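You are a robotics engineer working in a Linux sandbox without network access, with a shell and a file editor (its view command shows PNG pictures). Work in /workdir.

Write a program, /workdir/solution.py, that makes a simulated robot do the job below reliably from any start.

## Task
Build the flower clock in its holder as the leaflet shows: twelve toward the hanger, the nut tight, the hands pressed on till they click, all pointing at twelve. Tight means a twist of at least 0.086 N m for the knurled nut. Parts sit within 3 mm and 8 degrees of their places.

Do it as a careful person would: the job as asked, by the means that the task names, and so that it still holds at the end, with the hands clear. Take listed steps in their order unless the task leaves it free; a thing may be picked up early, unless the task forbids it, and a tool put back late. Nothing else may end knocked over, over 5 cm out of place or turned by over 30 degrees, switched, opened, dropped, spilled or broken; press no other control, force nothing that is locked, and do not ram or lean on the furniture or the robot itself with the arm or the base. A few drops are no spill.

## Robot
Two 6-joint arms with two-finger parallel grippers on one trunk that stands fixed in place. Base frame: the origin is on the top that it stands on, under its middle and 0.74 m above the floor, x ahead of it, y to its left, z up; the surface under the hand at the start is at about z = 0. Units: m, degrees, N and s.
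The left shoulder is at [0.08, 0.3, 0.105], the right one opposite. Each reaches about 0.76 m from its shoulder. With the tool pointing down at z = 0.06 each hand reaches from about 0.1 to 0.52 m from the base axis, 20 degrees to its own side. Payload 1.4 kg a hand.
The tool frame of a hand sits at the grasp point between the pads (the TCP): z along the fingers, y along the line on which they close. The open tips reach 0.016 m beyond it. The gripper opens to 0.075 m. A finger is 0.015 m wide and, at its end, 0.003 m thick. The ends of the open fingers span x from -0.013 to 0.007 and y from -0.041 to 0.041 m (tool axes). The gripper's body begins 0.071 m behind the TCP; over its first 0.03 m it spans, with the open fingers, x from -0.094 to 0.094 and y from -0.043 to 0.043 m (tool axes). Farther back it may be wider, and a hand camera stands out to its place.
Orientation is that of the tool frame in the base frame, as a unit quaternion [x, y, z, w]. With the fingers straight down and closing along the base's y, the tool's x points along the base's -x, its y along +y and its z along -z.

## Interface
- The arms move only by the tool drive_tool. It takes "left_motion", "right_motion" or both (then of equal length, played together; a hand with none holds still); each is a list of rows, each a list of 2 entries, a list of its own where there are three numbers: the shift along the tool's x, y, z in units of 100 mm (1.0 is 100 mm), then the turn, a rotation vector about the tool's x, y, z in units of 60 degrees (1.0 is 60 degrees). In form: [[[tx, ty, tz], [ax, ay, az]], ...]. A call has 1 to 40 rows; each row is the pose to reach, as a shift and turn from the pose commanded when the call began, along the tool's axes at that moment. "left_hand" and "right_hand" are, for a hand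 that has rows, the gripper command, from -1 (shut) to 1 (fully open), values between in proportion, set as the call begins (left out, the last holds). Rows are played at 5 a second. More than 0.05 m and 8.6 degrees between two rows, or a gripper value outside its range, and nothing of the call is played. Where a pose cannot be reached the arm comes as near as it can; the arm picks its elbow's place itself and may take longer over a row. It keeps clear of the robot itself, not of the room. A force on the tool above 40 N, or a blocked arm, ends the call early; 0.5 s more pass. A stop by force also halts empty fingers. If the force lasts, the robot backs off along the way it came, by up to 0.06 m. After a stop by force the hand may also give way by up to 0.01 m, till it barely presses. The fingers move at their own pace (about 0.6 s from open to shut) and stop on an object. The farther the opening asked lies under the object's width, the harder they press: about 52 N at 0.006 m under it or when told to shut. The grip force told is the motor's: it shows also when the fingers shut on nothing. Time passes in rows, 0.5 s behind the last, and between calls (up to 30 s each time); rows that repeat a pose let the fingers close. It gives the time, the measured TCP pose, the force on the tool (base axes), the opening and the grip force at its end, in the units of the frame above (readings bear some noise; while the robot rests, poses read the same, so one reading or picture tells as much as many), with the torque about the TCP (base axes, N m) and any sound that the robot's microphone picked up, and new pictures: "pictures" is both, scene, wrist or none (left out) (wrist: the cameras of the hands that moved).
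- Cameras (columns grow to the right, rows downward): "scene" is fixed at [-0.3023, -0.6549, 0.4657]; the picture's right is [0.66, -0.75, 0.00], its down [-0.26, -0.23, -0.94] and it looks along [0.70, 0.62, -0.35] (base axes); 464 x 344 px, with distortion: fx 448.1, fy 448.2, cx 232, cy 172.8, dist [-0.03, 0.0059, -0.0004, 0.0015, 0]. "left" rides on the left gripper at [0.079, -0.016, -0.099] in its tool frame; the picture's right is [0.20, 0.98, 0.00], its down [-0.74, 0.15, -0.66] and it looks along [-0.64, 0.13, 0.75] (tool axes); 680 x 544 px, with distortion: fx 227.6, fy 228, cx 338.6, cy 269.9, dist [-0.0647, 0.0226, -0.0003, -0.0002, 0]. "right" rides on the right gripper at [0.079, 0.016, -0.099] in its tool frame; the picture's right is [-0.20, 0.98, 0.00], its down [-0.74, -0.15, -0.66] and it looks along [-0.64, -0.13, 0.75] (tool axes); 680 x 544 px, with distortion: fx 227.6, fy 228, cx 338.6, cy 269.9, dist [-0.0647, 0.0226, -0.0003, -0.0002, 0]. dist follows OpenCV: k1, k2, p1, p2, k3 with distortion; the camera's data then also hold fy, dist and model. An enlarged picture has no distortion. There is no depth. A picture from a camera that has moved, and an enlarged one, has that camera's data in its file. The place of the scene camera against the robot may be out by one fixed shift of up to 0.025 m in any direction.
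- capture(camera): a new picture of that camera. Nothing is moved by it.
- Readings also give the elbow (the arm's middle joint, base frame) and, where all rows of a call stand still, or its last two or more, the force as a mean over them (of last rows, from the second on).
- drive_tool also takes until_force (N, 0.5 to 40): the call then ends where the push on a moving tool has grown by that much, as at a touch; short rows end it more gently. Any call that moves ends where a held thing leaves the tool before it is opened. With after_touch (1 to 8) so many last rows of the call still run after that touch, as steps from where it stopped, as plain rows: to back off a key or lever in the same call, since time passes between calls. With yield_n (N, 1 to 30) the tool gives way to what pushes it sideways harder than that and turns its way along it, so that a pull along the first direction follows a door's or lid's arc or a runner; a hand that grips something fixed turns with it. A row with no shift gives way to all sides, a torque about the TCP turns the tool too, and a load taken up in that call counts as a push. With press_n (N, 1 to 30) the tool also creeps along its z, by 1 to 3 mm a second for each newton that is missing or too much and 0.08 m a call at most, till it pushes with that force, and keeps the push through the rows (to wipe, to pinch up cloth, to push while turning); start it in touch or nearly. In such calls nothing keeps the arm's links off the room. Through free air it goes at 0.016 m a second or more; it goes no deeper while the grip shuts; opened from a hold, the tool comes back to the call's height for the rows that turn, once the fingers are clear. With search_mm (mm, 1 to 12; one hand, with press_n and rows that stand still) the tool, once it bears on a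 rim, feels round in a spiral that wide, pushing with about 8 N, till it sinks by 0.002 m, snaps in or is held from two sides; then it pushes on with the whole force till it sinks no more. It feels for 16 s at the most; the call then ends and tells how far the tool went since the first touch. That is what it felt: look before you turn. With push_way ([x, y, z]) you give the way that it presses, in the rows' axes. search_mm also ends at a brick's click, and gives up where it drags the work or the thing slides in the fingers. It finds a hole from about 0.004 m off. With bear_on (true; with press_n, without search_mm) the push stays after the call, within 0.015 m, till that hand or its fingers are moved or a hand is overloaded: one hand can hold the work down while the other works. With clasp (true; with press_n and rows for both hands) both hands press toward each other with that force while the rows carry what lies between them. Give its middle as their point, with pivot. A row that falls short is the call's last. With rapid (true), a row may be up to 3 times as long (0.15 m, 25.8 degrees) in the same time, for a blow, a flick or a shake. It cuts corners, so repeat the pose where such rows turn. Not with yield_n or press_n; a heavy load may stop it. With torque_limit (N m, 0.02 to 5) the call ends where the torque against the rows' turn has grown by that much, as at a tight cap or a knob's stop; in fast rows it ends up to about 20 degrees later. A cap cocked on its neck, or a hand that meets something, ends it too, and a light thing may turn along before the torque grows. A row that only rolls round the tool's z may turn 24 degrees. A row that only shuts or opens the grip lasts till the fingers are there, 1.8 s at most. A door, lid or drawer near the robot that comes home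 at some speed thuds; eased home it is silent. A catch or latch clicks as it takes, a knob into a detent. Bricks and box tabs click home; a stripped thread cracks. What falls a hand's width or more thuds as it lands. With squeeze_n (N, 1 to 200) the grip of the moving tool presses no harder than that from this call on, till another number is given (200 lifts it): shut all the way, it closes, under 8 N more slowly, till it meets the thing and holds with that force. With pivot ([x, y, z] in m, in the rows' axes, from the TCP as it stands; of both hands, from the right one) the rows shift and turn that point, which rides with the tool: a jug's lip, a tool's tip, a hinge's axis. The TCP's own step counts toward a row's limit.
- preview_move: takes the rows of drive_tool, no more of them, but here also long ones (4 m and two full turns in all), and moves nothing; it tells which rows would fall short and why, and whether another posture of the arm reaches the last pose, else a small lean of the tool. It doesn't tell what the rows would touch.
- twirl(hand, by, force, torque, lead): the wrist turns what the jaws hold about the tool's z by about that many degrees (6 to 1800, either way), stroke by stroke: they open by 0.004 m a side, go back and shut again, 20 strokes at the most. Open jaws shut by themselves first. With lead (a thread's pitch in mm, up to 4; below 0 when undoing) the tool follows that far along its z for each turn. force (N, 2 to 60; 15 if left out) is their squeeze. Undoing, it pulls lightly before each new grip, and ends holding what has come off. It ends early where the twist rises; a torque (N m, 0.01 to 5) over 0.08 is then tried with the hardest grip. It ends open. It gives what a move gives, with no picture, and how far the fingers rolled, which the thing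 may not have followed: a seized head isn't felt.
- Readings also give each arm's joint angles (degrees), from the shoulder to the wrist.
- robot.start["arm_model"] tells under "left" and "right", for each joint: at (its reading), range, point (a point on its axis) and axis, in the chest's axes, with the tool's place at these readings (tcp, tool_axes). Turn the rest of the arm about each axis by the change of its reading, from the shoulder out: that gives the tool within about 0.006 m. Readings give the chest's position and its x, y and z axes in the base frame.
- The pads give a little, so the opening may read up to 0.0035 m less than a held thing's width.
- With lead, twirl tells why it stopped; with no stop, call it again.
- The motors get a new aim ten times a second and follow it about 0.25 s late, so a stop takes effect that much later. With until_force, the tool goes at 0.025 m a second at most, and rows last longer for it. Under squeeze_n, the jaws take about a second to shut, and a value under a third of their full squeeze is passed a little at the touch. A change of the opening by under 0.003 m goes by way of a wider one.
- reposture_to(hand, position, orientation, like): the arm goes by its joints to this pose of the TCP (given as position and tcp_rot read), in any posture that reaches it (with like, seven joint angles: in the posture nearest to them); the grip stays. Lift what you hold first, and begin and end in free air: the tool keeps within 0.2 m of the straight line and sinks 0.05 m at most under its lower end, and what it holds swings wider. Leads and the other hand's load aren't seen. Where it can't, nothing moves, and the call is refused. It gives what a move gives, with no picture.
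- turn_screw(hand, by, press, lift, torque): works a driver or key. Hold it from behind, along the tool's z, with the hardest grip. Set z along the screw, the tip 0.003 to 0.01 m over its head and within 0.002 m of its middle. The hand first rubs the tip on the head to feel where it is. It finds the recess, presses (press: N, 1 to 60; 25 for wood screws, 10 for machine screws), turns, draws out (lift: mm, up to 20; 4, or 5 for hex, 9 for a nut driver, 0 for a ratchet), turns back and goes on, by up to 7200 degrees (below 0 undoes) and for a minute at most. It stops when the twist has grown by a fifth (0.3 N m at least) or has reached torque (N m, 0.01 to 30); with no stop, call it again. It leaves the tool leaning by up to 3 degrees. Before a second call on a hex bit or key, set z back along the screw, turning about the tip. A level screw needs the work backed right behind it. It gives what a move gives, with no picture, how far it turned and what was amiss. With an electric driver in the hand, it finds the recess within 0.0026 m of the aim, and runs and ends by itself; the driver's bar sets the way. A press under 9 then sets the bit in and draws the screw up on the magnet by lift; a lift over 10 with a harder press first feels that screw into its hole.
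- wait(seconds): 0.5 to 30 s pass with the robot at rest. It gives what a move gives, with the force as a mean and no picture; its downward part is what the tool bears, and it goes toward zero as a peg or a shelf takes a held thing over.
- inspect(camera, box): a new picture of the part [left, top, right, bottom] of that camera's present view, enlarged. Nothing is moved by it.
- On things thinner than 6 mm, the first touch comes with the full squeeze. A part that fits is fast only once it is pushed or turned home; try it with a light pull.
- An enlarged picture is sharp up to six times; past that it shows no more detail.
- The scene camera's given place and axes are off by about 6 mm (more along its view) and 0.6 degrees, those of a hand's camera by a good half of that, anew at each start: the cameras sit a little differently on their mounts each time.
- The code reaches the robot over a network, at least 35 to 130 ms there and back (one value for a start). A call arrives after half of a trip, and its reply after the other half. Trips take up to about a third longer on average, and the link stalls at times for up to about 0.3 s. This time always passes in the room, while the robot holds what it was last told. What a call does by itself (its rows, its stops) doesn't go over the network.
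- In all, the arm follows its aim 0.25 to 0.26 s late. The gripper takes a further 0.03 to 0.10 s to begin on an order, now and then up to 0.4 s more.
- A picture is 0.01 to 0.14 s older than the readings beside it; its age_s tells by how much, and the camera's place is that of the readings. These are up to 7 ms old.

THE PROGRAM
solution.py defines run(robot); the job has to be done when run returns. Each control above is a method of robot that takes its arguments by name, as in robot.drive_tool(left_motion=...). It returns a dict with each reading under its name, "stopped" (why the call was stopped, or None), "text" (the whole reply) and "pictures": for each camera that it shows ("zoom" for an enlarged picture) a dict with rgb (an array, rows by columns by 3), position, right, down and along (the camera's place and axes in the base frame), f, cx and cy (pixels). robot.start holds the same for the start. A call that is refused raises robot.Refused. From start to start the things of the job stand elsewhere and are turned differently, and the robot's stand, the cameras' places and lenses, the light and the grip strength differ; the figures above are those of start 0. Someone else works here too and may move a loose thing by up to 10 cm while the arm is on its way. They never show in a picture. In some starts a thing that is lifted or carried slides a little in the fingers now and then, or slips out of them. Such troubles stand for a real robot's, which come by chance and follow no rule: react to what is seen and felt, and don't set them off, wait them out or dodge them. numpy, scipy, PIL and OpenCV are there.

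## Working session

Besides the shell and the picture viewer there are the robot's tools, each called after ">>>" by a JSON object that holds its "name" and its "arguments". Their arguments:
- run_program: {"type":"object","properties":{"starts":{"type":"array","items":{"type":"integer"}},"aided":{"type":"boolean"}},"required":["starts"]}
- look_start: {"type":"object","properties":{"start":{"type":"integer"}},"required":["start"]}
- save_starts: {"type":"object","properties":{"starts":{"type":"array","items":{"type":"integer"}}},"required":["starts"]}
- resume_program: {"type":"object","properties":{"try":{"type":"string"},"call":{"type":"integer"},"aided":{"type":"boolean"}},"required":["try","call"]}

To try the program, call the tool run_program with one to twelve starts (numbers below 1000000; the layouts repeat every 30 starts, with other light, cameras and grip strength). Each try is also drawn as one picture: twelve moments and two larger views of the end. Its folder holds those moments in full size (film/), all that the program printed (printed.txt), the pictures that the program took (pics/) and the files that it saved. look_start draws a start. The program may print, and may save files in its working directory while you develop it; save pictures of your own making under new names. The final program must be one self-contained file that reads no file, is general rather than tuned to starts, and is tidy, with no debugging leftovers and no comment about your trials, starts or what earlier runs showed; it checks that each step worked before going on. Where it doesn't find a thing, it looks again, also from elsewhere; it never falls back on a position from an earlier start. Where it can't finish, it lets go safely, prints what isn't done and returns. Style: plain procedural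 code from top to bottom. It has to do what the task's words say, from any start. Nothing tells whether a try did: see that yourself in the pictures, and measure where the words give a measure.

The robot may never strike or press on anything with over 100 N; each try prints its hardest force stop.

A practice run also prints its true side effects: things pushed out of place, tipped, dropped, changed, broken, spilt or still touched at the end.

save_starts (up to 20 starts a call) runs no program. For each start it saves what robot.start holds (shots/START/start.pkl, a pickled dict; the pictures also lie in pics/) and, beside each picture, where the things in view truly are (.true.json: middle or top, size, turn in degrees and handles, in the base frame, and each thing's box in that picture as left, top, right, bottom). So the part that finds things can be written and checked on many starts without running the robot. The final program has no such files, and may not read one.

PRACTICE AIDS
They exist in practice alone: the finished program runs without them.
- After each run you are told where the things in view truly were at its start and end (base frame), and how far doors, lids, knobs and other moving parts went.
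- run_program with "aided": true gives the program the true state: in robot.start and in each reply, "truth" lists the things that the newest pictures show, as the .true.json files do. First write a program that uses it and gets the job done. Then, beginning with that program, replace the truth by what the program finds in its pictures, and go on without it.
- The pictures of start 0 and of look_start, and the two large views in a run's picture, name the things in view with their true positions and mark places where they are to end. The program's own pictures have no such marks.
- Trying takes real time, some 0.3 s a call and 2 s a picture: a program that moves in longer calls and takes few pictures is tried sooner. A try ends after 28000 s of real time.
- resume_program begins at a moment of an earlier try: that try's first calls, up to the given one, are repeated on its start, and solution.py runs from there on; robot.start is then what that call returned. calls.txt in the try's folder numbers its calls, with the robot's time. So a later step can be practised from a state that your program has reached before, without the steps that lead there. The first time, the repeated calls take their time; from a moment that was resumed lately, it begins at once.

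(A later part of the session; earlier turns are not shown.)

```bash
cd /workdir && wc -l src/* dev/* 2>/dev/null; cat src/a_geom.py src/b_shapes.py
```

```text
    313 src/a_geom.py
    196 src/b_shapes.py
    402 src/c_vision.py
    218 src/d_motion.py
    290 src/e_plan.py
    375 src/f_tasks.py
     16 src/z_run.py
      0 dev/__pycache__
     38 dev/base.py
     12 dev/build.py
     14 dev/draw.py
     13 dev/ed.py
      6 dev/fing.pkl
     45 dev/fiterr.py
     58 dev/fitfing.py
    104 dev/fitfix.py
     92 dev/hooks.py
     66 dev/kin.py
     19 dev/kin0.py
      3 dev/lg.sh
     16 dev/lib.py
     13 dev/mont.py
     34 dev/off1.py
     24 dev/offlib.py
     26 dev/offplan.py
     15 dev/plot.py
   1810 dev/prog.py
     14 dev/rect.py
     53 dev/s1.py
      9 dev/stiff.py
      3 dev/t1.py
      8 dev/t_dial.py
     54 dev/vis.py
   4359 total
"""Builds the flower clock: hanger, gasket, spacer, dial, washer, nut, then the three hands.

The arms are soft and their readings are off by millimetres, so all fits are steered by the hand
cameras.  Outlines of known shapes are matched in the pictures, and a Kalman filter keeps the arms'
errors and the poses of all things.  Lengths are in metres and joint angles in degrees.
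"""
import cv2
import numpy as np
from scipy.spatial import ConvexHull
from scipy.spatial.transform import Rotation

MM = 0.001
DEG = np.pi / 180
SIDE = {"left": 1, "right": -1}
OTHER = {"left": "right", "right": "left"}

W = {}  # all that is known in this run: readings, commands, the filter and the things


class Unfinished(Exception):
    """A step could not be done."""


class Mishap(Exception):
    """A try at a step went wrong, and the step may be tried again."""


# ---------------------------------------------------------------- poses

def rx(a):
    c, s = np.cos(a * DEG), np.sin(a * DEG)
    return np.array([[1, 0, 0], [0, c, -s], [0, s, c]])


def ry(a):
    c, s = np.cos(a * DEG), np.sin(a * DEG)
    return np.array([[c, 0, s], [0, 1, 0], [-s, 0, c]])


def rz(a):
    c, s = np.cos(a * DEG), np.sin(a * DEG)
    return np.array([[c, -s, 0], [s, c, 0], [0, 0, 1]])


def pose(p=(0, 0, 0), R=None):
    T = np.eye(4)
    T[:3, 3] = p
    if R is not None:
        T[:3, :3] = R
    return T


def inv(T):
    return pose(-T[:3, :3].T @ T[:3, 3], T[:3, :3].T)


def to_pose(v):
    return pose(v[:3], cv2.Rodrigues(np.array(v[3:6], float))[0])


def to_vector(T):
    R = T[:3, :3]
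    a = np.array([R[2, 1] - R[1, 2], R[0, 2] - R[2, 0], R[1, 0] - R[0, 1]]) / 2
    s = np.linalg.norm(a)
    return np.r_[T[:3, 3], a * (np.arctan2(s, (np.trace(R) - 1) / 2) / s if s > 1e-12 else 1)]


def apply(T, P):
    return np.asarray(P, float) @ T[:3, :3].T + T[:3, 3]


def lifted(T, dz):
    return pose((0, 0, dz)) @ T


def wrap(a):
    return (a + 180) % 360 - 180


def yaw_of(T):
    return np.arctan2(T[1, 0], T[0, 0]) / DEG


def tilt_of(T):
    return np.arccos(np.clip(T[2, 2], -1, 1)) / DEG


def downward(yaw, lean=0.0):
    """Fingers down and closing level, their tips leaning toward the heading yaw."""
    return rz(yaw) @ ry(180 - lean)


# ---------------------------------------------------------------- the arm

LOW = np.array([-148, -88, 22, -88, 2, -118.0])
HIGH = np.array([173, 118, 175, 88, 178, 118.0])
UPPER_ARM, FOREARM, WRIST = 0.264, np.array([0.245, 0, 0.06]), 0.074
TCP_OFFSET = np.array([0.044, 0, 0.1663])


def arm_base(hand):
    return np.array([0.06, 0.3 * SIDE[hand], 0.105])


def chain(hand, q):
    """The tool's pose, and a point and the axis of each joint from the shoulder's pitch on."""
    s = SIDE[hand]
    R = rz(-s * q[0])
    p = arm_base(hand) + R @ [0.02, 0, 0]
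    joints = [(p, R[:, 1])]
    R = R @ ry(q[1])
    p = p + R[:, 2] * UPPER_ARM
    joints.append((p, R[:, 1]))
    R = R @ ry(q[2] - 90)
    p = p + R @ FOREARM
    joints.append((p, R[:, 1]))
    R = R @ ry(q[3])
    p = p + R[:, 0] * WRIST
    joints.append((p, s * R[:, 2]))
    R = R @ rz(s * (q[4] - 90))
    joints.append((p, -s * R[:, 0]))
    R = R @ rx(-s * q[5]) @ ry(90)
    return pose(p + R @ TCP_OFFSET, R), joints


def forward(hand, q):
    return chain(hand, q)[0]


def inverse(hand, T):
    """Joint angles for a tool pose, or None where it is too far."""
    s = SIDE[hand]
    w = T[:3, 3] - T[:3, :3] @ TCP_OFFSET - arm_base(hand)
    heading = np.arctan2(w[1], w[0]) / DEG
    M = rz(-heading) @ T[:3, :3] @ ry(-90)
    pitch = np.arctan2(-M[2, 0], M[0, 0])
    u = np.hypot(w[0], w[1]) - 0.02 - WRIST * np.cos(pitch)
    v = w[2] + WRIST * np.sin(pitch)
    fore = np.linalg.norm(FOREARM)
    k = (u * u + v * v - UPPER_ARM ** 2 - fore ** 2) / (2 * UPPER_ARM * fore)
    if abs(k) > 1:
        return None
    bend = np.arccos(k)
    shoulder = (np.arctan2(u, v) - np.arctan2(fore * np.sin(bend), UPPER_ARM + fore * k)) / DEG
    elbow = (bend + np.arctan2(FOREARM[2], FOREARM[0])) / DEG
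    return np.array([-s * heading, shoulder, elbow, wrap(pitch / DEG - shoulder - elbow + 90),
                     90 + s * np.arcsin(np.clip(M[1, 0], -1, 1)) / DEG,
                     -s * np.arctan2(-M[1, 2], M[1, 1]) / DEG])


def joint_room(q):
    return -99.0 if q is None else min((q - LOW).min(), (HIGH - q).min())


def gravity_load(hand, q):
    """Rough torques of the links' weight on the joints from the shoulder's pitch on."""
    T, joints = chain(hand, q)
    P = np.array([p for p, _ in joints])
    A = np.array([a for _, a in joints])
    centres = np.vstack([(P[:3] + P[1:4]) / 2, P[3], apply(T, [-0.03, 0, -0.09])])
    weights = 9.8 * np.array([1.4, 1.0, 0.47, 0.4, 0.7])
    beyond = np.triu(np.ones((5, 5))) * weights
    lever = beyond @ centres - beyond.sum(1)[:, None] * P
    return lever[:, 0] * A[:, 1] - lever[:, 1] * A[:, 0]


def read_pose(hand):
    r = W["read"]
    return pose(r[hand + "_position"], Rotation.from_quat(r[hand + "_tcp_rot"]).as_matrix())


def read_joints(hand):
    q = inverse(hand, read_pose(hand))
    told = np.delete(np.array(W["read"][hand + "_joint angles"], float), 2)
    return told if q is None or np.abs(q - told).max() > 8 else q


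def opening(hand):
    return W["read"][hand + "_width"]


# ---------------------------------------------------------------- the filter

# Per arm: joint offsets, sag under load, place of the foot, place of the tool, and a part that
# holds only near the posture in which it was seen.
PASSING = np.array([0.6 * MM] * 3 + [0.2 * DEG] * 3)
ARM_SIGMA = np.r_[[2.0] * 6, 0.15, 0.2, 0.8, 0.8, 1.5, [4 * MM] * 3, [0.7 * DEG] * 2,
                  [0.6 * MM] * 3, [0.3 * DEG] * 3, PASSING]
ARM_AT = {"left": 0, "right": len(ARM_SIGMA)}


def start_filter(names):
    n = 2 * len(ARM_SIGMA)
    W["at"] = {name: n + 6 * k for k, name in enumerate(names)}
    W["x"] = np.zeros(n + 6 * len(names))
    W["P"] = np.diag(np.r_[ARM_SIGMA, ARM_SIGMA, np.zeros(6 * len(names))] ** 2)
    W["things"] = {}
    W["last_seen"] = {hand: read_joints(hand) for hand in SIDE}


def arm_slots(hand):
    return np.arange(len(ARM_SIGMA)) + ARM_AT[hand]


def thing_slots(name):
    return np.arange(6) + W["at"][name]


def tool_pose(hand, q=None, x=None):
    """Where the tool truly is at these joint readings."""
    q = read_joints(hand) if q is None else q
    e = (W["x"] if x is None else x)[arm_slots(hand)]
    T = forward(hand, q + e[:6] + np.r_[0, e[6:11] * gravity_load(hand, q)])
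    foot = pose(arm_base(hand))
    return foot @ to_pose(np.r_[e[11:16], 0]) @ inv(foot) @ T @ to_pose(e[16:22] + e[22:28])


def joints_for(hand, T):
    """The joint readings at which the tool truly is at T, or None."""
    aim = T
    for _ in range(5):
        q = inverse(hand, aim)
        if q is None:
            aim = pose((arm_base(hand) - aim[:3, 3]) * 0.02) @ aim
            continue
        miss = inv(tool_pose(hand, q)) @ T
        aim = aim @ miss
    return inverse(hand, aim) if q is not None else None


def thing_pose(name, x=None):
    thing = W["things"][name]
    T = thing["origin"] @ to_pose((W["x"] if x is None else x)[thing_slots(name)])
    if thing["on"] in SIDE:
        return tool_pose(thing["on"], None, x) @ T
    return thing_pose(thing["on"], x) @ T if thing["on"] else T


def slots_behind(name):
    if name in SIDE:
        return arm_slots(name)
    if name is None:
        return np.zeros(0, int)
    return np.r_[thing_slots(name), slots_behind(W["things"][name]["on"])]


def frame(name, x=None):
    if name in SIDE:
        return tool_pose(name, None, x)
    return np.eye(4) if name is None else thing_pose(name, x)


def relative(a, b):
    """The pose of b seen from a, and how it changes (in b's axes) with the filter's state."""
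    T = inv(frame(a)) @ frame(b)
    H = np.zeros((6, len(W["x"])))
    for i in np.setxor1d(slots_behind(a), slots_behind(b)):
        x = W["x"].copy()
        x[i] += 1e-5
        H[:, i] = to_vector(inv(T) @ inv(frame(a, x)) @ frame(b, x)) / 1e-5
    return T, H


def spread(side, up, tilt, turn):
    """Standard deviations of a pose, from millimetres and degrees."""
    return np.array([side * MM, side * MM, up * MM, tilt * DEG, tilt * DEG, turn * DEG])


def suppose(name, on, T, sigma):
    """Forgets what was known of a thing and takes it to be about at T on another."""
    i = thing_slots(name)
    W["things"][name] = {"on": on, "origin": T}
    W["x"][i] = 0
    W["P"][i, :] = W["P"][:, i] = 0
    W["P"][i, i] = sigma ** 2


def doubt(name, sigma):
    i = thing_slots(name)
    W["P"][i, i] += sigma ** 2


def hand_over(name, on):
    """From now on the thing moves with another thing or with a hand."""
    T, H = relative(on, name)
    i = thing_slots(name)
    F = np.eye(len(W["x"]))
    F[i] = H
    W["P"] = F @ W["P"] @ F.T
    W["x"][i] = 0
    W["things"][name] = {"on": on, "origin": T}


def fade(hand, least=0.0):
    """What was learnt of an arm's error near one posture fades as the arm moves on."""
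    q = read_joints(hand)
    keep = np.exp(-least - np.linalg.norm((q - W["last_seen"][hand]) * [1, 1, 1, 0.7, 0.5, 0.3]) / 25)
    i = arm_slots(hand)[-6:]
    W["x"][i] *= keep
    W["P"][i, :] *= keep
    W["P"][:, i] *= keep
    W["P"][i, i] += (1 - keep ** 2) * PASSING ** 2
    W["last_seen"][hand] = q


def learn(H, shift, information):
    """Takes in a relative pose that was fitted with the filter's own prediction as its prior."""
    P = W["P"]
    C = H @ P @ H.T + 1e-14 * np.eye(6)
    W["x"] = W["x"] + P @ H.T @ np.linalg.solve(C, shift)
    P = P - P @ H.T @ np.linalg.solve(np.eye(6) + information @ C, information) @ H @ P
    W["P"] = (P + P.T) / 2


# ---------------------------------------------------------------- shapes

# A part's origin is the middle of its hole's lower end; its x points to twelve.
# radius, height, radius of the hole, height of the seat on the clock, board, place on it (all mm)
PARTS = {
    "steel hanger": (15.0, 1.0, 4.4, 56.0, "dial board", (-59, 75, 20)),
    "rubber gasket": (11.8, 2.5, 5.0, 57.0, "dial board", (70, 75, 20)),
    "dial spacer": (19.5, 8.0, 4.4, 59.5, None, None),
    "flowered dial": (60.0, 1.2, 4.3, 67.5, "dial board", (-35, -50, 63)),
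    "brass washer": (9.2, 1.6, 4.7, 68.7, "hands board", (0, 85, 20)),
    "knurled nut": (9.1, 8.0, 5.0, 70.3, "hands board", (-60, 85, 20)),
    "hour hand": (6.0, 5.0, 3.0, 80.0, "hands board", (-45, 30, 20)),
    "minute hand": (6.0, 5.0, 2.1, 85.0, "hands board", (-45, -30, 20)),
    "second hand": (6.0, 6.0, 0.0, 90.0, "hands board", (-45, -90, 20)),
}
RADIUS, HEIGHT, HOLE, SEAT = ({name: row[k] * MM for name, row in PARTS.items()} for k in range(4))
HANGER, GASKET, SPACER, DIAL, WASHER, NUT = list(PARTS)[:6]
FIXTURES = ("holder", "movement", "dial board", "hands board")
# Half of a pointer's outline as (length, half width), and the height of its upper face
POINTER = {
    "hour hand": np.array([[6, 2.4], [22, 3.6], [32, 0.3]]) * MM,
    "minute hand": np.array([[6, 1.8], [32, 2.8], [46, 0.3]]) * MM,
    "second hand": np.array([[6, 0.9], [33, 1.4], [49, 0.3]]) * MM,
}
POINTER_TOP = 2.4 * MM
HANGER_CORNERS = np.array([[40, 3, 12], [-6, 7, 8], [-6, -7, 8], [40, -3, 12]]) * MM  # x, y, radius
DIAL_DOTS = np.array([rz(30 * hour)[:2, 0] * 0.05 for hour in range(12) if hour % 3])
# Steps of the movement's shaft: radius, foot, top
SHAFT = np.array([[3.9, 56, 80], [2.6, 80, 85], [1.7, 85, 90], [0.9, 90, 94]]) * MM
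SHAFT_TIP = SHAFT[-1, 2]
THREAD_START, PITCH = 76.3 * MM, 1.0 * MM
BOARD = np.array([110, 120, 8]) * MM
PLATE, BLOCK, CASE = np.array([[65, 65, 7.4], [39.2, 39.2, 48.4], [28, 28, 55.2]]) * MM
# Corners of a finger: tool x, distance behind its pad, tool z
FINGER = np.array([[5.26, 0, 16], [5.91, 2.74, 16.91], [6.06, 7.64, -11.33], [6.59, 21.65, -46],
                   [-5.07, 0, 16], [-17.76, 0, 2.13], [-40.59, 1.62, -23.46]]) * MM
TIP = 16 * MM
FULL_OPENING = 0.075


def is_round(name):
    return name in (GASKET, SPACER, WASHER, NUT)


def box_corners(low, high):
    return np.array([[x, y, z] for x in (low[0], high[0]) for y in (low[1], high[1]) for z in (low[2], high[2])])


def slab_corners(size, foot=0.0):
    return box_corners((-size[0], -size[1], foot), size)


def disc_corners(radius, low, high, at=(0, 0)):
    a = np.arange(16) * np.pi / 8
    return np.array([[at[0] + radius * np.cos(t), at[1] + radius * np.sin(t), z] for t in a for z in (low, high)])


def faces(corners):
    return np.unique(ConvexHull(corners).equations.round(7), axis=0)


def solids_of(name):
    """Convex pieces of a thing, as far as they hide others."""
    if name == "holder":
        return [slab_corners(BLOCK)]
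    if name == "movement":
        return [slab_corners(CASE, BLOCK[2])] + [disc_corners(*step) for step in SHAFT]
    if name == "dial board":
        return [disc_corners(0.012, 0, 0.063, np.array(PARTS[DIAL][5]) * MM)]
    if name == "hands board":
        return []
    if name == HANGER:
        return [np.vstack([disc_corners(r, 0, HEIGHT[name], (x, y)) for x, y, r in HANGER_CORNERS])]
    pieces = [disc_corners(RADIUS[name], 0, HEIGHT[name])]
    if name in POINTER:
        pieces.append([[x, s * y, z] for x, y in POINTER[name] for s in (1, -1) for z in (POINTER_TOP - MM, POINTER_TOP)])
    return pieces


SOLIDS = {name: [faces(c) for c in solids_of(name)] for name in (*FIXTURES, *PARTS)}
FINGER_PIECES = [np.vstack([FINGER[[0, 1, 2, 4, 5]], np.array([[6, 0, -12], [-5, 2.5, 16]]) * MM]),
                 np.vstack([FINGER[[2, 3, 5, 6]], np.array([[6, 0, -11], [8, 0, -60], [8, 27, -56], [8, 20, -72],
                                                            [-65, 0, -50], [-65, 12, -60]]) * MM])]
FINGER_SOLIDS = {s: [faces(c * [1, s, 1]) for c in FINGER_PIECES] for s in (1, -1)}
PALM_SOLID = faces(box_corners((-0.085, -0.047, -0.2), (0.008, 0.047, -0.058)))
PALM = [box_corners((-0.094, -0.045, -0.12), (0.01, 0.045, -0.071)), box_corners((-0.08, -0.036, -0.2), (-0.008, 0.036, -0.12)),
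        box_corners((-0.01, -0.03, -0.125), (0.094, 0.03, -0.084))]
PALM_SOLIDS = [faces(corners) for corners in PALM]


def balls(points, radius):
    return np.c_[points, np.full(len(points), radius)]


def link_balls(hand, q):
    """Balls that cover an arm: those of its foot and upper arm, and those from the elbow to the wrist."""
    shoulder, elbow, wrist, swivel, _ = (p for p, _ in chain(hand, q)[1])
    foot = arm_base(hand) * [1, 1, 0.3]
    return (balls(np.vstack([foot, np.linspace(shoulder, elbow, 7)]), 0.042),
            balls(np.vstack([np.linspace(elbow, wrist, 7), swivel]), 0.04))


def finger_corners(width):
    return np.vstack([c * [1, s, 1] + [0, s * width / 2, 0] for c in FINGER_PIECES for s in (1, -1)])


def line(a, b, n, margin=0.06):
    """Points of an outline, each with its direction."""
    a, b = np.array(a, float), np.array(b, float)
    t = np.linspace(margin, 1 - margin, n)[:, None]
    return np.hstack([a + (b - a) * t, np.tile((b - a) / np.linalg.norm(b - a), (n, 1))])


def arc(radius, z, start, end, n, at=(0, 0)):
    a = start + (end - start) * (np.arange(n) + 0.5) / n
    c, s, o = np.cos(a), np.sin(a), np.zeros(n)
    return np.c_[at[0] + radius * c, at[1] + radius * s, o + z, -s, c, o]


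def ring_points(radius, z, n, at=(0, 0)):
    return arc(radius, z, 0, 2 * np.pi, n, at)[:, :3]


def slab_outline(size, foot, eye, n, upright=False, lower=True):
    x, y, top = size
    corners = [(x, y), (-x, y), (-x, -y), (x, -y)]
    facing = [eye[1] > y, eye[0] < -x, eye[1] < -y, eye[0] > x]
    parts = []
    for i in range(4):
        a, b = corners[i], corners[(i + 1) % 4]
        if lower or not facing[i]:
            z = foot if facing[i] else top
            parts.append(line((*a, z), (*b, z), n))
        if upright and facing[i] != facing[i - 1]:
            parts.append(line((*a, top), (*a, foot), n // 2, 0.15) if facing[i] else line((*a, foot), (*a, top), n // 2, 0.15))
    return np.vstack(parts)


def flanks(radius, low, high, eye, n):
    """The two upright lines that bound a cylinder as seen from the eye."""
    toward = np.arctan2(eye[1], eye[0])
    half = np.arccos(min(radius / max(np.hypot(eye[0], eye[1]), 1e-6), 1))
    feet = [radius * np.array([np.cos(a), np.sin(a)]) for a in (toward + half, toward - half)]
    return np.vstack([line((*foot, low), (*foot, high), n, 0.1) for foot in feet])


def marked(points, bluer=0):
    """Adds whether the inside of the outline is bluer (1) or warmer (-1) than the outside; 0 is either."""
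    return np.c_[points, np.full(len(points), bluer)]


def outline(name, eye):
    """The edges of a thing that show from the eye, all in the thing's own frame."""
    near = np.arctan2(eye[1], eye[0])
    if name in ("dial board", "hands board"):
        return marked(slab_outline(BOARD, 0, eye, 40), 1)
    if name == "holder":
        block = slab_outline(BLOCK, PLATE[2], eye, 20, upright=True)
        behind = eye + (block[:, :3] - eye) * ((eye[2] - PLATE[2]) / (eye[2] - block[:, 2]))[:, None]
        on_plate = np.abs(behind[:, :2]).max(1) < PLATE[0] - 3 * MM
        return np.vstack([marked(slab_outline(PLATE, 0, eye, 24), 1), marked(block[on_plate], -1)])
    if name == "movement":
        edges = [flanks(r, low + 0.5 * MM, top - MM, eye, n) for (r, low, top), n in zip(SHAFT, (14, 4, 4, 3))]
        edges.append(arc(SHAFT[1, 0], SHAFT[1, 1], near - 1.1, near + 1.1, 7))
        return marked(np.vstack(edges))
    radius, height = RADIUS[name], HEIGHT[name]
    if name == HANGER:
        z = height / 2
        edges = [line((-0.006, s * radius, z), (0.04, s * radius, z), 14) for s in (1, -1)]
        edges += [line((-0.014, -0.007, z), (-0.014, 0.007, z), 6), line((0.052, -0.003, z), (0.052, 0.003, z), 3)]
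        edges += [arc(r, z, k * np.pi / 2, (k + 1) * np.pi / 2, 6, (x, y)) for k, (x, y, r) in enumerate(HANGER_CORNERS)]
        edges += [arc(HOLE[name], height, 0, 2 * np.pi, 16), arc(HOLE[name], height, 0.7, 2 * np.pi - 0.7, 12, (0.038, 0))]
        return marked(np.vstack(edges))
    n = 60 if name == DIAL else 20
    edges = [arc(radius, 0, near - 1.5, near + 1.5, n), arc(radius, height, near + 1.5, near + 2 * np.pi - 1.5, n)]
    if HOLE[name]:
        edges.append(arc(HOLE[name], height, 0, 2 * np.pi, 16))
    if name == DIAL:
        edges += [arc(1.8 * MM, height, 0, 2 * np.pi, 6, dot) for dot in DIAL_DOTS]
    if name in POINTER:
        shape = POINTER[name]
        edges[1] = edges[1][(edges[1][:, 0] < 0) | (np.abs(edges[1][:, 1]) > shape[0, 1] + MM)]
        for a, b in zip(shape, shape[1:]):
            edges += [line((a[0], s * a[1], POINTER_TOP - 0.4 * MM), (b[0], s * b[1], POINTER_TOP - 0.4 * MM), 9, 0.1) for s in (1, -1)]
    return marked(np.vstack(edges))


def finger_outline(hand, width):
    edges = []
    for s in (1, -1):
        P = np.c_[FINGER[:, 0], s * (width / 2 + FINGER[:, 1]), FINGER[:, 2]]
        edges += [line(P[a], P[b], n, margin) for a, b, n, margin in
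                  [(0, 1, 3, 0.3), (1, 2, 14, 0.1), (2, 3, 14, 0.1), (0, 4, 6, 0.2), (4, 5, 10, 0.1), (5, 6, 8, 0.1)]]
    return marked(np.vstack(edges))
```

```bash
cd /workdir && cat src/c_vision.py
```

```text
# ---------------------------------------------------------------- pictures

WIDE_F = 227.6


def call(control, **arguments):
    reply = getattr(W["robot"], control)(**arguments)
    if "left_position" in reply:
        W["read"] = reply
    W["heard"] += " ".join(line for line in reply["text"].splitlines() if line.startswith("heard"))
    return reply


def nominal_mount(hand):
    """The hand camera in the tool's frame, as built."""
    s = SIDE[hand]
    along = np.array([-0.6432, 0.1328 * s, 0.7541])
    along /= np.linalg.norm(along)
    right = np.array([0.2025 * s, 0.9793, 0])
    right -= along * (right @ along)
    right /= np.linalg.norm(right)
    return pose((0.079, -0.0163 * s, -0.0987), np.c_[right, np.cross(along, right), along])


def camera_pose(hand):
    return tool_pose(hand) @ W["mount"][hand]


def project(lens, P):
    """Pixels of points that are given in the camera's frame."""
    z = np.maximum(P[..., 2], 1e-3)
    x, y = P[..., 0] / z, P[..., 1] / z
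    if "dist" in lens:
        k1, k2, p1, p2 = lens["dist"][:4]
        r2 = np.minimum(x * x + y * y, 5)
        k = 1 + k1 * r2 + k2 * r2 * r2
        x, y = x * k + 2 * p1 * x * y + p2 * (r2 + 2 * x * x), y * k + p1 * (r2 + 2 * y * y) + 2 * p2 * x * y
    return np.stack([lens["cx"] + lens["f"] * x, lens["cy"] + lens.get("fy", lens["f"]) * y], -1)


def prepared(hand, picture):
    picture = dict(picture, hand=hand, zoom=picture["f"] / W["lens"][hand]["f"])
    picture["image"] = cv2.GaussianBlur(picture["rgb"].astype(np.float32), (0, 0), 0.7)
    return picture


def wide_picture(hand):
    fade(hand, 0.02)
    return prepared(hand, call("capture", camera=hand)["pictures"][hand])


def close_picture(hand, point, span):
    """An enlarged picture that is about span metres wide at a point."""
    fade(hand, 0.02)
    lens = W["lens"][hand]
    P = apply(inv(camera_pose(hand)), point)
    size = np.array(lens["rgb"].shape[1::-1])
    half = np.clip(span * lens["f"] / max(P[2], 0.02), 114, 500) / 2 * np.array([1, 0.8])
    middle = np.clip(project(lens, P), half, size - half - 1)
    box = [int(v) for v in (*(middle - half), *(middle + half))]
    return prepared(hand, call("inspect", camera=hand, box=box)["pictures"]["zoom"])


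def blueness(rgb):
    return 300 * (rgb[..., 2] - rgb[..., 0]) / (rgb.sum(-1) + 20)


def sample(image, pixels):
    flat = pixels.reshape(-1, pixels.shape[-2], 2).astype(np.float32)
    values = np.concatenate([cv2.remap(image, part, None, cv2.INTER_LINEAR, borderMode=cv2.BORDER_REPLICATE)
                             for part in np.array_split(flat, len(flat) // 30000 + 1)])
    return values.reshape(pixels.shape[:-1] + image.shape[2:])


def in_frame(picture, pixels, margin=4):
    height, width = picture["rgb"].shape[:2]
    u, v = pixels[..., 0], pixels[..., 1]
    return (u > margin) & (u < width - margin) & (v > margin) & (v < height - margin)


def crosses(solid, eye, points, margin):
    """Which of the rays from the points to the eye run through a convex solid."""
    depth = points @ solid[:, :3].T + solid[:, 3] - margin
    rate = eye @ solid[:, :3].T + solid[:, 3] - margin - depth
    t = -depth / np.where(np.abs(rate) < 1e-12, 1e-12, rate)
    return np.where(rate < 0, t, 0).max(1).clip(0) < np.where(rate >= 0, t, 1).min(1).clip(None, 1)


def hidden(hand, points, own=None, eye=None):
    """Which points are hidden from a hand's camera by the arms or by the things known.

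    With eye, the camera is taken to be there, clear of its own gripper.
    """
    sides = list(SIDE) if eye is None else [OTHER[hand]]
    eye = camera_pose(hand)[:3, 3] if eye is None else eye
    pieces = []
    for side in sides:
        T, grown = tool_pose(side), 0.7 * MM if side == hand else 2 * MM
        pieces += [(T, solid, grown) for solid in ([PALM_SOLID] if side == hand else PALM_SOLIDS)]
        pieces += [(T @ pose((0, s * opening(side) / 2, 0)), solid, grown) for s in (1, -1) for solid in FINGER_SOLIDS[s]]
    for name in W["things"]:
        T = thing_pose(name)
        pieces += [(T, solid, -0.4 * MM if name == own else 0.3 * MM) for solid in SOLIDS[name]]
    out = np.zeros(len(points), bool)
    for T, solid, grown in pieces:
        back = inv(T)
        out |= crosses(solid, apply(back, eye), apply(back, points), grown)
    rays = points - eye
    for ball in np.vstack(link_balls(OTHER[hand], read_joints(OTHER[hand]))):
        nearest = rays * np.clip(rays @ (ball[:3] - eye) / (rays * rays).sum(1), 0, 1)[:, None]
        out |= np.linalg.norm(eye + nearest - ball[:3], axis=1) < ball[3]
    return out


# ---------------------------------------------------------------- matching outlines

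def outline_pixels(picture, T, edges):
    """Pixels and outward normals of an outline, and how far each point moves along its normal as T varies."""
    points = edges[:, :3]
    pixels = project(picture, apply(T, points))
    along = project(picture, apply(T, points + 1e-5 * edges[:, 3:6])) - pixels
    normals = np.c_[-along[:, 1], along[:, 0]] / (np.linalg.norm(along, axis=1, keepdims=True) + 1e-12)
    slide = np.stack([((project(picture, apply(T, points + 1e-5 * e)) - pixels) * normals).sum(1) / 1e-5 for e in np.eye(3)], 1)
    return pixels, normals, np.hstack([slide, np.cross(points, slide)])


def contrast(inner, outer, bluer):
    """How much two colours look like the two sides of an edge."""
    plain = np.linalg.norm(inner - outer, axis=-1) * 130 / (np.maximum(inner, outer).mean(-1) + 40)
    return np.where(bluer == 0, plain, bluer * (blueness(inner) - blueness(outer)))


def nearest_edges(picture, pixels, normals, bluer, reach):
    """For each point, how far along its normal the best edge within reach lies, and its strength."""
    steps = np.arange(-np.ceil(reach.max()) - 1.5, np.ceil(reach.max()) + 1.6, 0.5)
    line_up = pixels[:, None] + steps[:, None] * normals[:, None]
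    across = np.c_[normals[:, 1], -normals[:, 0]][:, None]
    colours = sum(sample(picture["image"], line_up + k * across) for k in (-1.2, 0, 1.2)) / 3
    strength = contrast(colours[:, :-4], colours[:, 4:], bluer[:, None])
    sharp = np.linalg.norm(colours[:, :-4] - colours[:, 4:], axis=-1)
    steps, rows = steps[2:-2], np.arange(len(pixels))
    peaks = (strength >= np.roll(strength, 1, 1)) & (strength >= np.roll(strength, -1, 1))
    peaks[:, [0, -1]] = False
    ratio = steps / reach[:, None]
    worth = np.where(peaks & (np.abs(ratio) <= 1), np.sqrt(strength.clip(0)) * np.exp(-0.7 * ratio ** 2), 0)
    best = worth.argmax(1)
    found = np.where(worth[rows, best] > 0, strength[rows, best], 0)
    best = np.where(np.abs(np.arange(len(steps)) - best[:, None]) <= 2, sharp, 0).argmax(1).clip(1, len(steps) - 2)
    a, b, c = (sharp[rows, best + k] for k in (-1, 0, 1))
    return steps[best] + 0.25 * np.clip((a - c) / np.minimum(a - 2 * b + c, -1e-6), -2, 2), found


def best_shift(picture, T, edges, C):
    """Slides an outline over the picture as far as its uncertainty allows; gives the likeliest change of pose."""
    pixels, normals, _ = outline_pixels(picture, T, edges)
    middle = edges[:, :3].mean(0)
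    G = np.stack([(project(picture, apply(T @ to_pose(1e-5 * e), middle)) - project(picture, apply(T, middle))) / 1e-5
                  for e in np.eye(6)], 1)
    S = G @ C @ G.T + 0.3 * np.eye(2)
    reach = np.minimum(3.5 * np.sqrt(np.diag(S)), 150)
    step = max(1.0, reach.max() / 22)
    grid = np.stack(np.meshgrid(*[np.arange(-np.ceil(r / step), np.ceil(r / step) + 1) * step for r in reach]), -1).reshape(-1, 2)
    image = picture["image"] if step < 1.5 else cv2.GaussianBlur(picture["image"], (0, 0), step / 2)
    at, gap = pixels + grid[:, None], max(1.5, step) * normals
    across = np.c_[gap[:, 1], -gap[:, 0]]
    score = contrast(sample(image, at - gap), sample(image, at + gap), edges[:, 6])
    score -= contrast(sample(image, at - across), sample(image, at + across), 0) * (edges[:, 6] == 0)
    score = np.tanh(score / 20).mean(1) - 0.006 * ((grid @ np.linalg.inv(S)) * grid).sum(1)
    return C @ G.T @ np.linalg.solve(S, grid[score.argmax()])


def match(picture, T, C, edges_at, noise):
    """Fits an outline's pose near T, whose covariance is C.

    Gives the change of pose, the information gained, and the share of the outline that was found.
    """
    scale = picture["zoom"] ** 0.6
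    edges = edges_at(T)
    if len(edges) < 10:
        return np.zeros(6), np.zeros((6, 6)), 0.0
    change = best_shift(picture, T, edges, C)
    prior = np.linalg.inv(C + 1e-14 * np.eye(6))
    J = outline_pixels(picture, T, edges)[2]
    loose = np.linalg.inv(prior + J.T @ J / len(J) / (2 * scale) ** 2)
    wide = np.percentile(np.sqrt(((J @ C) * J).sum(1)), 80)
    for k, reach in enumerate(np.geomspace(np.clip(wide, 2.5 * scale, 16), 1.3 * scale, 7 if wide > 4 * scale else 4)):
        if k in (0, 2):
            edges = edges_at(T @ to_pose(change))
            if len(edges) < 10:
                return np.zeros(6), np.zeros((6, 6)), 0.0
        pixels, normals, J = outline_pixels(picture, T @ to_pose(change), edges)
        offset, strength = nearest_edges(picture, pixels, normals, edges[:, 6], np.full(len(edges), reach))
        trust = np.clip((strength - 3) / 10, 0, 1) / (noise * scale) ** 2
        step = np.zeros(6)
        for _ in range(5):
            miss = offset - J @ step
            weight = trust / (1 + (miss / (0.45 * reach)) ** 2) ** 2
            information = J.T @ (J * weight[:, None])
            step = np.linalg.solve(information + prior, J.T @ (weight * offset) - prior @ change)
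        change = to_vector(to_pose(change) @ to_pose(step))
    return change, information, np.mean((np.abs(offset - J @ step) < 0.7 * scale) & (strength > 5))


def visible_outline(picture, name, T):
    """The part of a thing's outline that shows in a picture when the thing is at T in the camera's frame."""
    edges = outline(name, inv(T)[:3, 3])
    P = apply(T, edges[:, :3])
    edges = edges[in_frame(picture, project(picture, P), 6) & (P[:, 2] > 0.03) & (np.hypot(P[:, 0], P[:, 1]) < 1.7 * P[:, 2])]
    return edges[~hidden(picture["hand"], apply(thing_pose(name), edges[:, :3]), name)]


def sighting(picture, name):
    """The share of a thing's outline that is found near where it is expected, and what the filter can learn from it."""
    hand = picture["hand"]
    T, H = relative(hand, name)
    C = H @ W["P"] @ H.T
    change, information, share = match(picture, inv(W["mount"][hand]) @ T, C,
                                       lambda at: visible_outline(picture, name, at), 0.8)
    surprise = change @ np.linalg.solve(C + 1e-14 * np.eye(6), change)
    return share * (surprise < 50), (H, change, information)


def see(picture, name, least=0.5, slack=None):
    """Looks for a thing where it is expected, or shifted by about slack; tells whether it was found."""
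    before, best = W["P"], (-1, None, None)
    for k in (0,) if slack is None else (0, 0.35, 1):
        W["P"] = before.copy()
        if k:
            doubt(name, k * slack)
        share, lesson = sighting(picture, name)
        if share > best[0] + 0.08:
            best = share, lesson, W["P"]
        if share > 0.85:
            break
    share, lesson, W["P"] = best if best[0] >= least else (0, None, before)
    if lesson:
        learn(*lesson)
    return lesson is not None


def read_dial(picture):
    """Turns the dial, as it is known, to where its marks show; tells whether the yellow twelve was among them."""
    angles = np.arange(360)
    points = apply(thing_pose(DIAL), np.stack([ring_points(r, HEIGHT[DIAL], 360) for r in np.linspace(0.046, 0.054, 7)]))
    pixels = project(picture, apply(inv(camera_pose(picture["hand"])), points))
    shown = (in_frame(picture, pixels) & ~hidden(picture["hand"], points.reshape(-1, 3), DIAL).reshape(7, -1)).all(0)
    if shown.sum() < 90:
        return False
    colours = sample(picture["image"], pixels)
    light = colours.mean(-1)
    light = np.clip((light - np.median(light[:, shown])) / 60, 0, 1) * shown
    yellow = np.clip(colours[..., :2].min(-1) - 1.25 * colours[..., 2] - 15, 0, None).mean(0) * shown
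    apart = np.abs(wrap(angles[:, None] - angles - 0.5))
    spots = (apart < 2) @ light[2:5].mean(0) - ((apart > 3) & (apart < 7)) @ light.mean(0)
    dots = sum(np.roll(spots, -30 * hour) for hour in range(12) if hour % 3)
    twelve = (apart < 10) @ yellow + 0.1 * np.clip(10 - apart, 0, None) @ yellow
    found = twelve.max() > 40
    near = apart[twelve.argmax()] < 14 if found else apart[0] < 40
    turn = wrap(np.where(near, dots, -99).argmax())
    if abs(turn) > 1 and (found or dots[turn] > 4):
        hand_over(DIAL, W["things"][DIAL]["on"])
        W["things"][DIAL]["origin"] = W["things"][DIAL]["origin"] @ pose(R=rz(turn))
        doubt(DIAL, spread(0.2, 0, 0.3, 1))
    return found


def find_mount(hand, picture):
    """Corrects the camera's place on the gripper by the outline of the open fingers."""
    edges = finger_outline(hand, FULL_OPENING)
    T = inv(W["mount"][hand])
    edges = edges[in_frame(picture, project(picture, apply(T, edges[:, :3])), 12)]
    C = W["mount_doubt"][hand]
    change, information, share = match(picture, T, C, lambda at: edges, 0.6)
    if share > 0.6:
        W["mount"][hand] = inv(T @ to_pose(change))
        W["mount_doubt"][hand] = np.linalg.inv(np.linalg.inv(C) + information)
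    return share > 0.6


def start_cameras():
    W["lens"] = {hand: W["robot"].start["pictures"][hand] for hand in SIDE}
    W["mount"] = {hand: nominal_mount(hand) for hand in SIDE}
    W["mount_doubt"] = {}
    sigma = np.r_[2.5 * MM, 2.5 * MM, 4.5 * MM, [0.25 * DEG] * 3]
    for hand, T in W["mount"].items():
        A = np.stack([to_vector(T @ to_pose(1e-5 * e) @ inv(T)) / 1e-5 for e in np.eye(6)], 1)
        W["mount_doubt"][hand] = A @ np.diag(sigma ** 2) @ A.T


# ---------------------------------------------------------------- finding the boards and the holder

def frame_points(half_x, half_y, z, n):
    return slab_outline((half_x, half_y, z), z, (0, 0, 1), n)[:, :3]


def fixture_pattern(name):
    """Points about a fixture, each with whether it is painted (1) or bare wood (-1)."""
    if name == "holder":
        rings = [(frame_points(0.054, 0.054, PLATE[2], 6), 1), (frame_points(0.08, 0.08, 0, 6), -0.7),
                 (frame_points(0.018, 0.018, CASE[2], 3), 1), (frame_points(0.038, 0.038, 0.036, 4), -1)]
    else:
        rings = [(frame_points(BOARD[0] - 0.014, BOARD[1] - 0.014, BOARD[2], 8), 1),
                 (frame_points(0.05, 0.06, BOARD[2], 3), 1), (frame_points(BOARD[0] + 0.014, BOARD[1] + 0.014, 0, 8), -1)]
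    return np.vstack([p for p, _ in rings]), np.concatenate([np.full(len(p), float(v)) for p, v in rings])


def gripper_mask(picture):
    """True where the picture shows the hand's own gripper."""
    hand = picture["hand"]
    mask = np.zeros(picture["rgb"].shape[:2], np.uint8)
    pieces = [c * [1, s, 1] + [0, s * opening(hand) / 2, 0] for c in FINGER_PIECES for s in (1, -1)]
    pieces.append(box_corners((-0.085, -0.055, -0.13), (0.008, 0.055, -0.058)))
    lens = {key: picture[key] for key in ("f", "cx", "cy")}
    for corners in pieces:
        P = apply(inv(W["mount"][hand]), corners)
        cv2.fillConvexPoly(mask, cv2.convexHull(project(lens, P).astype(np.int32)), 1)
    return cv2.dilate(mask, np.ones((7, 7), np.uint8)) > 0


def paint_map(picture):
    """1 where the picture is bluer than the table's wood, -1 on wood, 0 where the gripper is."""
    blue = cv2.GaussianBlur(blueness(picture["image"]), (0, 0), 1.5)
    free = ~gripper_mask(picture)
    wood = np.percentile(blue[:len(blue) // 2][free[:len(blue) // 2]], 25)
    return (np.clip((blue - wood - 42) / 15, -1, 1) * free).astype(np.float32)


def fixture_guesses(picture, name, ys):
    """The likeliest places of a fixture in a wide picture, best first."""
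    points, kinds = fixture_pattern(name)
    paint, back = paint_map(picture), inv(camera_pose(picture["hand"]))
    places = np.array([[x, y, 0] for x in np.arange(0.16, 0.52, 0.01) for y in np.arange(*ys, 0.01)])
    guesses = []
    for yaw in np.arange(-16, 17, 8) if name == "holder" else np.arange(-48, 49, 6):
        P = apply(back, places[:, None] + points @ rz(yaw).T)
        pixels = project(picture, P)
        score = (sample(paint, pixels) * (in_frame(picture, pixels) & (P[..., 2] > 0.03))) @ kinds / np.abs(kinds).sum()
        guesses += [(score[i], pose(places[i], rz(yaw))) for i in np.argsort(-score)[:8]]
    kept = []
    for score, T in sorted(guesses, key=lambda g: -g[0]):
        if score > 0.3 and all(np.linalg.norm(T[:3, 3] - K[:3, 3]) > 0.025 for K in kept):
            kept.append(T)
    return kept[:3]


def peg_pose(name):
    return pose(np.array(PARTS[name][5]) * MM)


def find_fixture(picture, name, ys):
    """Searches a wide picture for a fixture, and expects what belongs on it to be there."""
    for T in fixture_guesses(picture, name, ys):
        suppose(name, None, T, spread(10, 0.05, 0.02, 4))
        if name == "holder":
            suppose("movement", name, np.eye(4), spread(0.4, 0.15, 0.1, 0.7))
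        riders = [part for part in W["on pegs"] if PARTS[part][4] == name]
        for part in riders:
            suppose(part, name, peg_pose(part), spread(0.7, 0.1, 0.3, 1.5))
        if see(picture, name, 0.6):
            return True
        for thing in [name, *riders, *["movement"] * (name == "holder")]:
            del W["things"][thing]
    return False



# ---------------------------------------------------------------- finding loose parts

def ground(points):
    """The height of the table, or of the board or plate on it, under points."""
    height = np.zeros(len(points))
    for name, size in (("dial board", BOARD), ("hands board", BOARD), ("holder", PLATE)):
        if name in W["things"]:
            height[(np.abs(apply(inv(thing_pose(name)), points)[:, :2]) < size[:2]).all(1)] = size[2]
    return height


def find_spacer(picture):
    """Searches a wide picture for the dark disc of the spacer."""
    name, hand = SPACER, picture["hand"]
    W["things"].pop(name, None)
    places = np.array([[x, y, 0] for x in np.arange(0.04, 0.56, 0.005) for y in np.arange(-0.6, 0.65, 0.005)])
    places[:, 2] = ground(places)
    back = inv(camera_pose(hand))
    P = apply(back, places)
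    places = places[in_frame(picture, project(picture, P), 15) & (P[:, 2] > 0.05) & (np.linalg.norm(P, axis=1) < 0.55)]
    light = np.log(picture["image"].mean(2) + 8)
    inner, outer = (sample(light, project(picture, apply(back, places[:, None] + ring)))
                    for ring in (ring_points(0.012, HEIGHT[name], 12), ring_points(0.029, 0.004, 12)))
    score = np.percentile(outer, 25, axis=1) - np.percentile(inner, 90, axis=1)
    for _ in range(4):
        best = score.argmax()
        if score[best] < 0.2:
            break
        if not hidden(hand, places[best] + ring_points(0.012, 0.009, 6)).mean() > 0.4:
            suppose(name, None, pose(places[best]), spread(4, 1.5, 2, 0.1))
            if see(picture, name, 0.55):
                return True
            del W["things"][name]
        score[np.linalg.norm(places - places[best], axis=1) < 0.02] = 0
    return False
```

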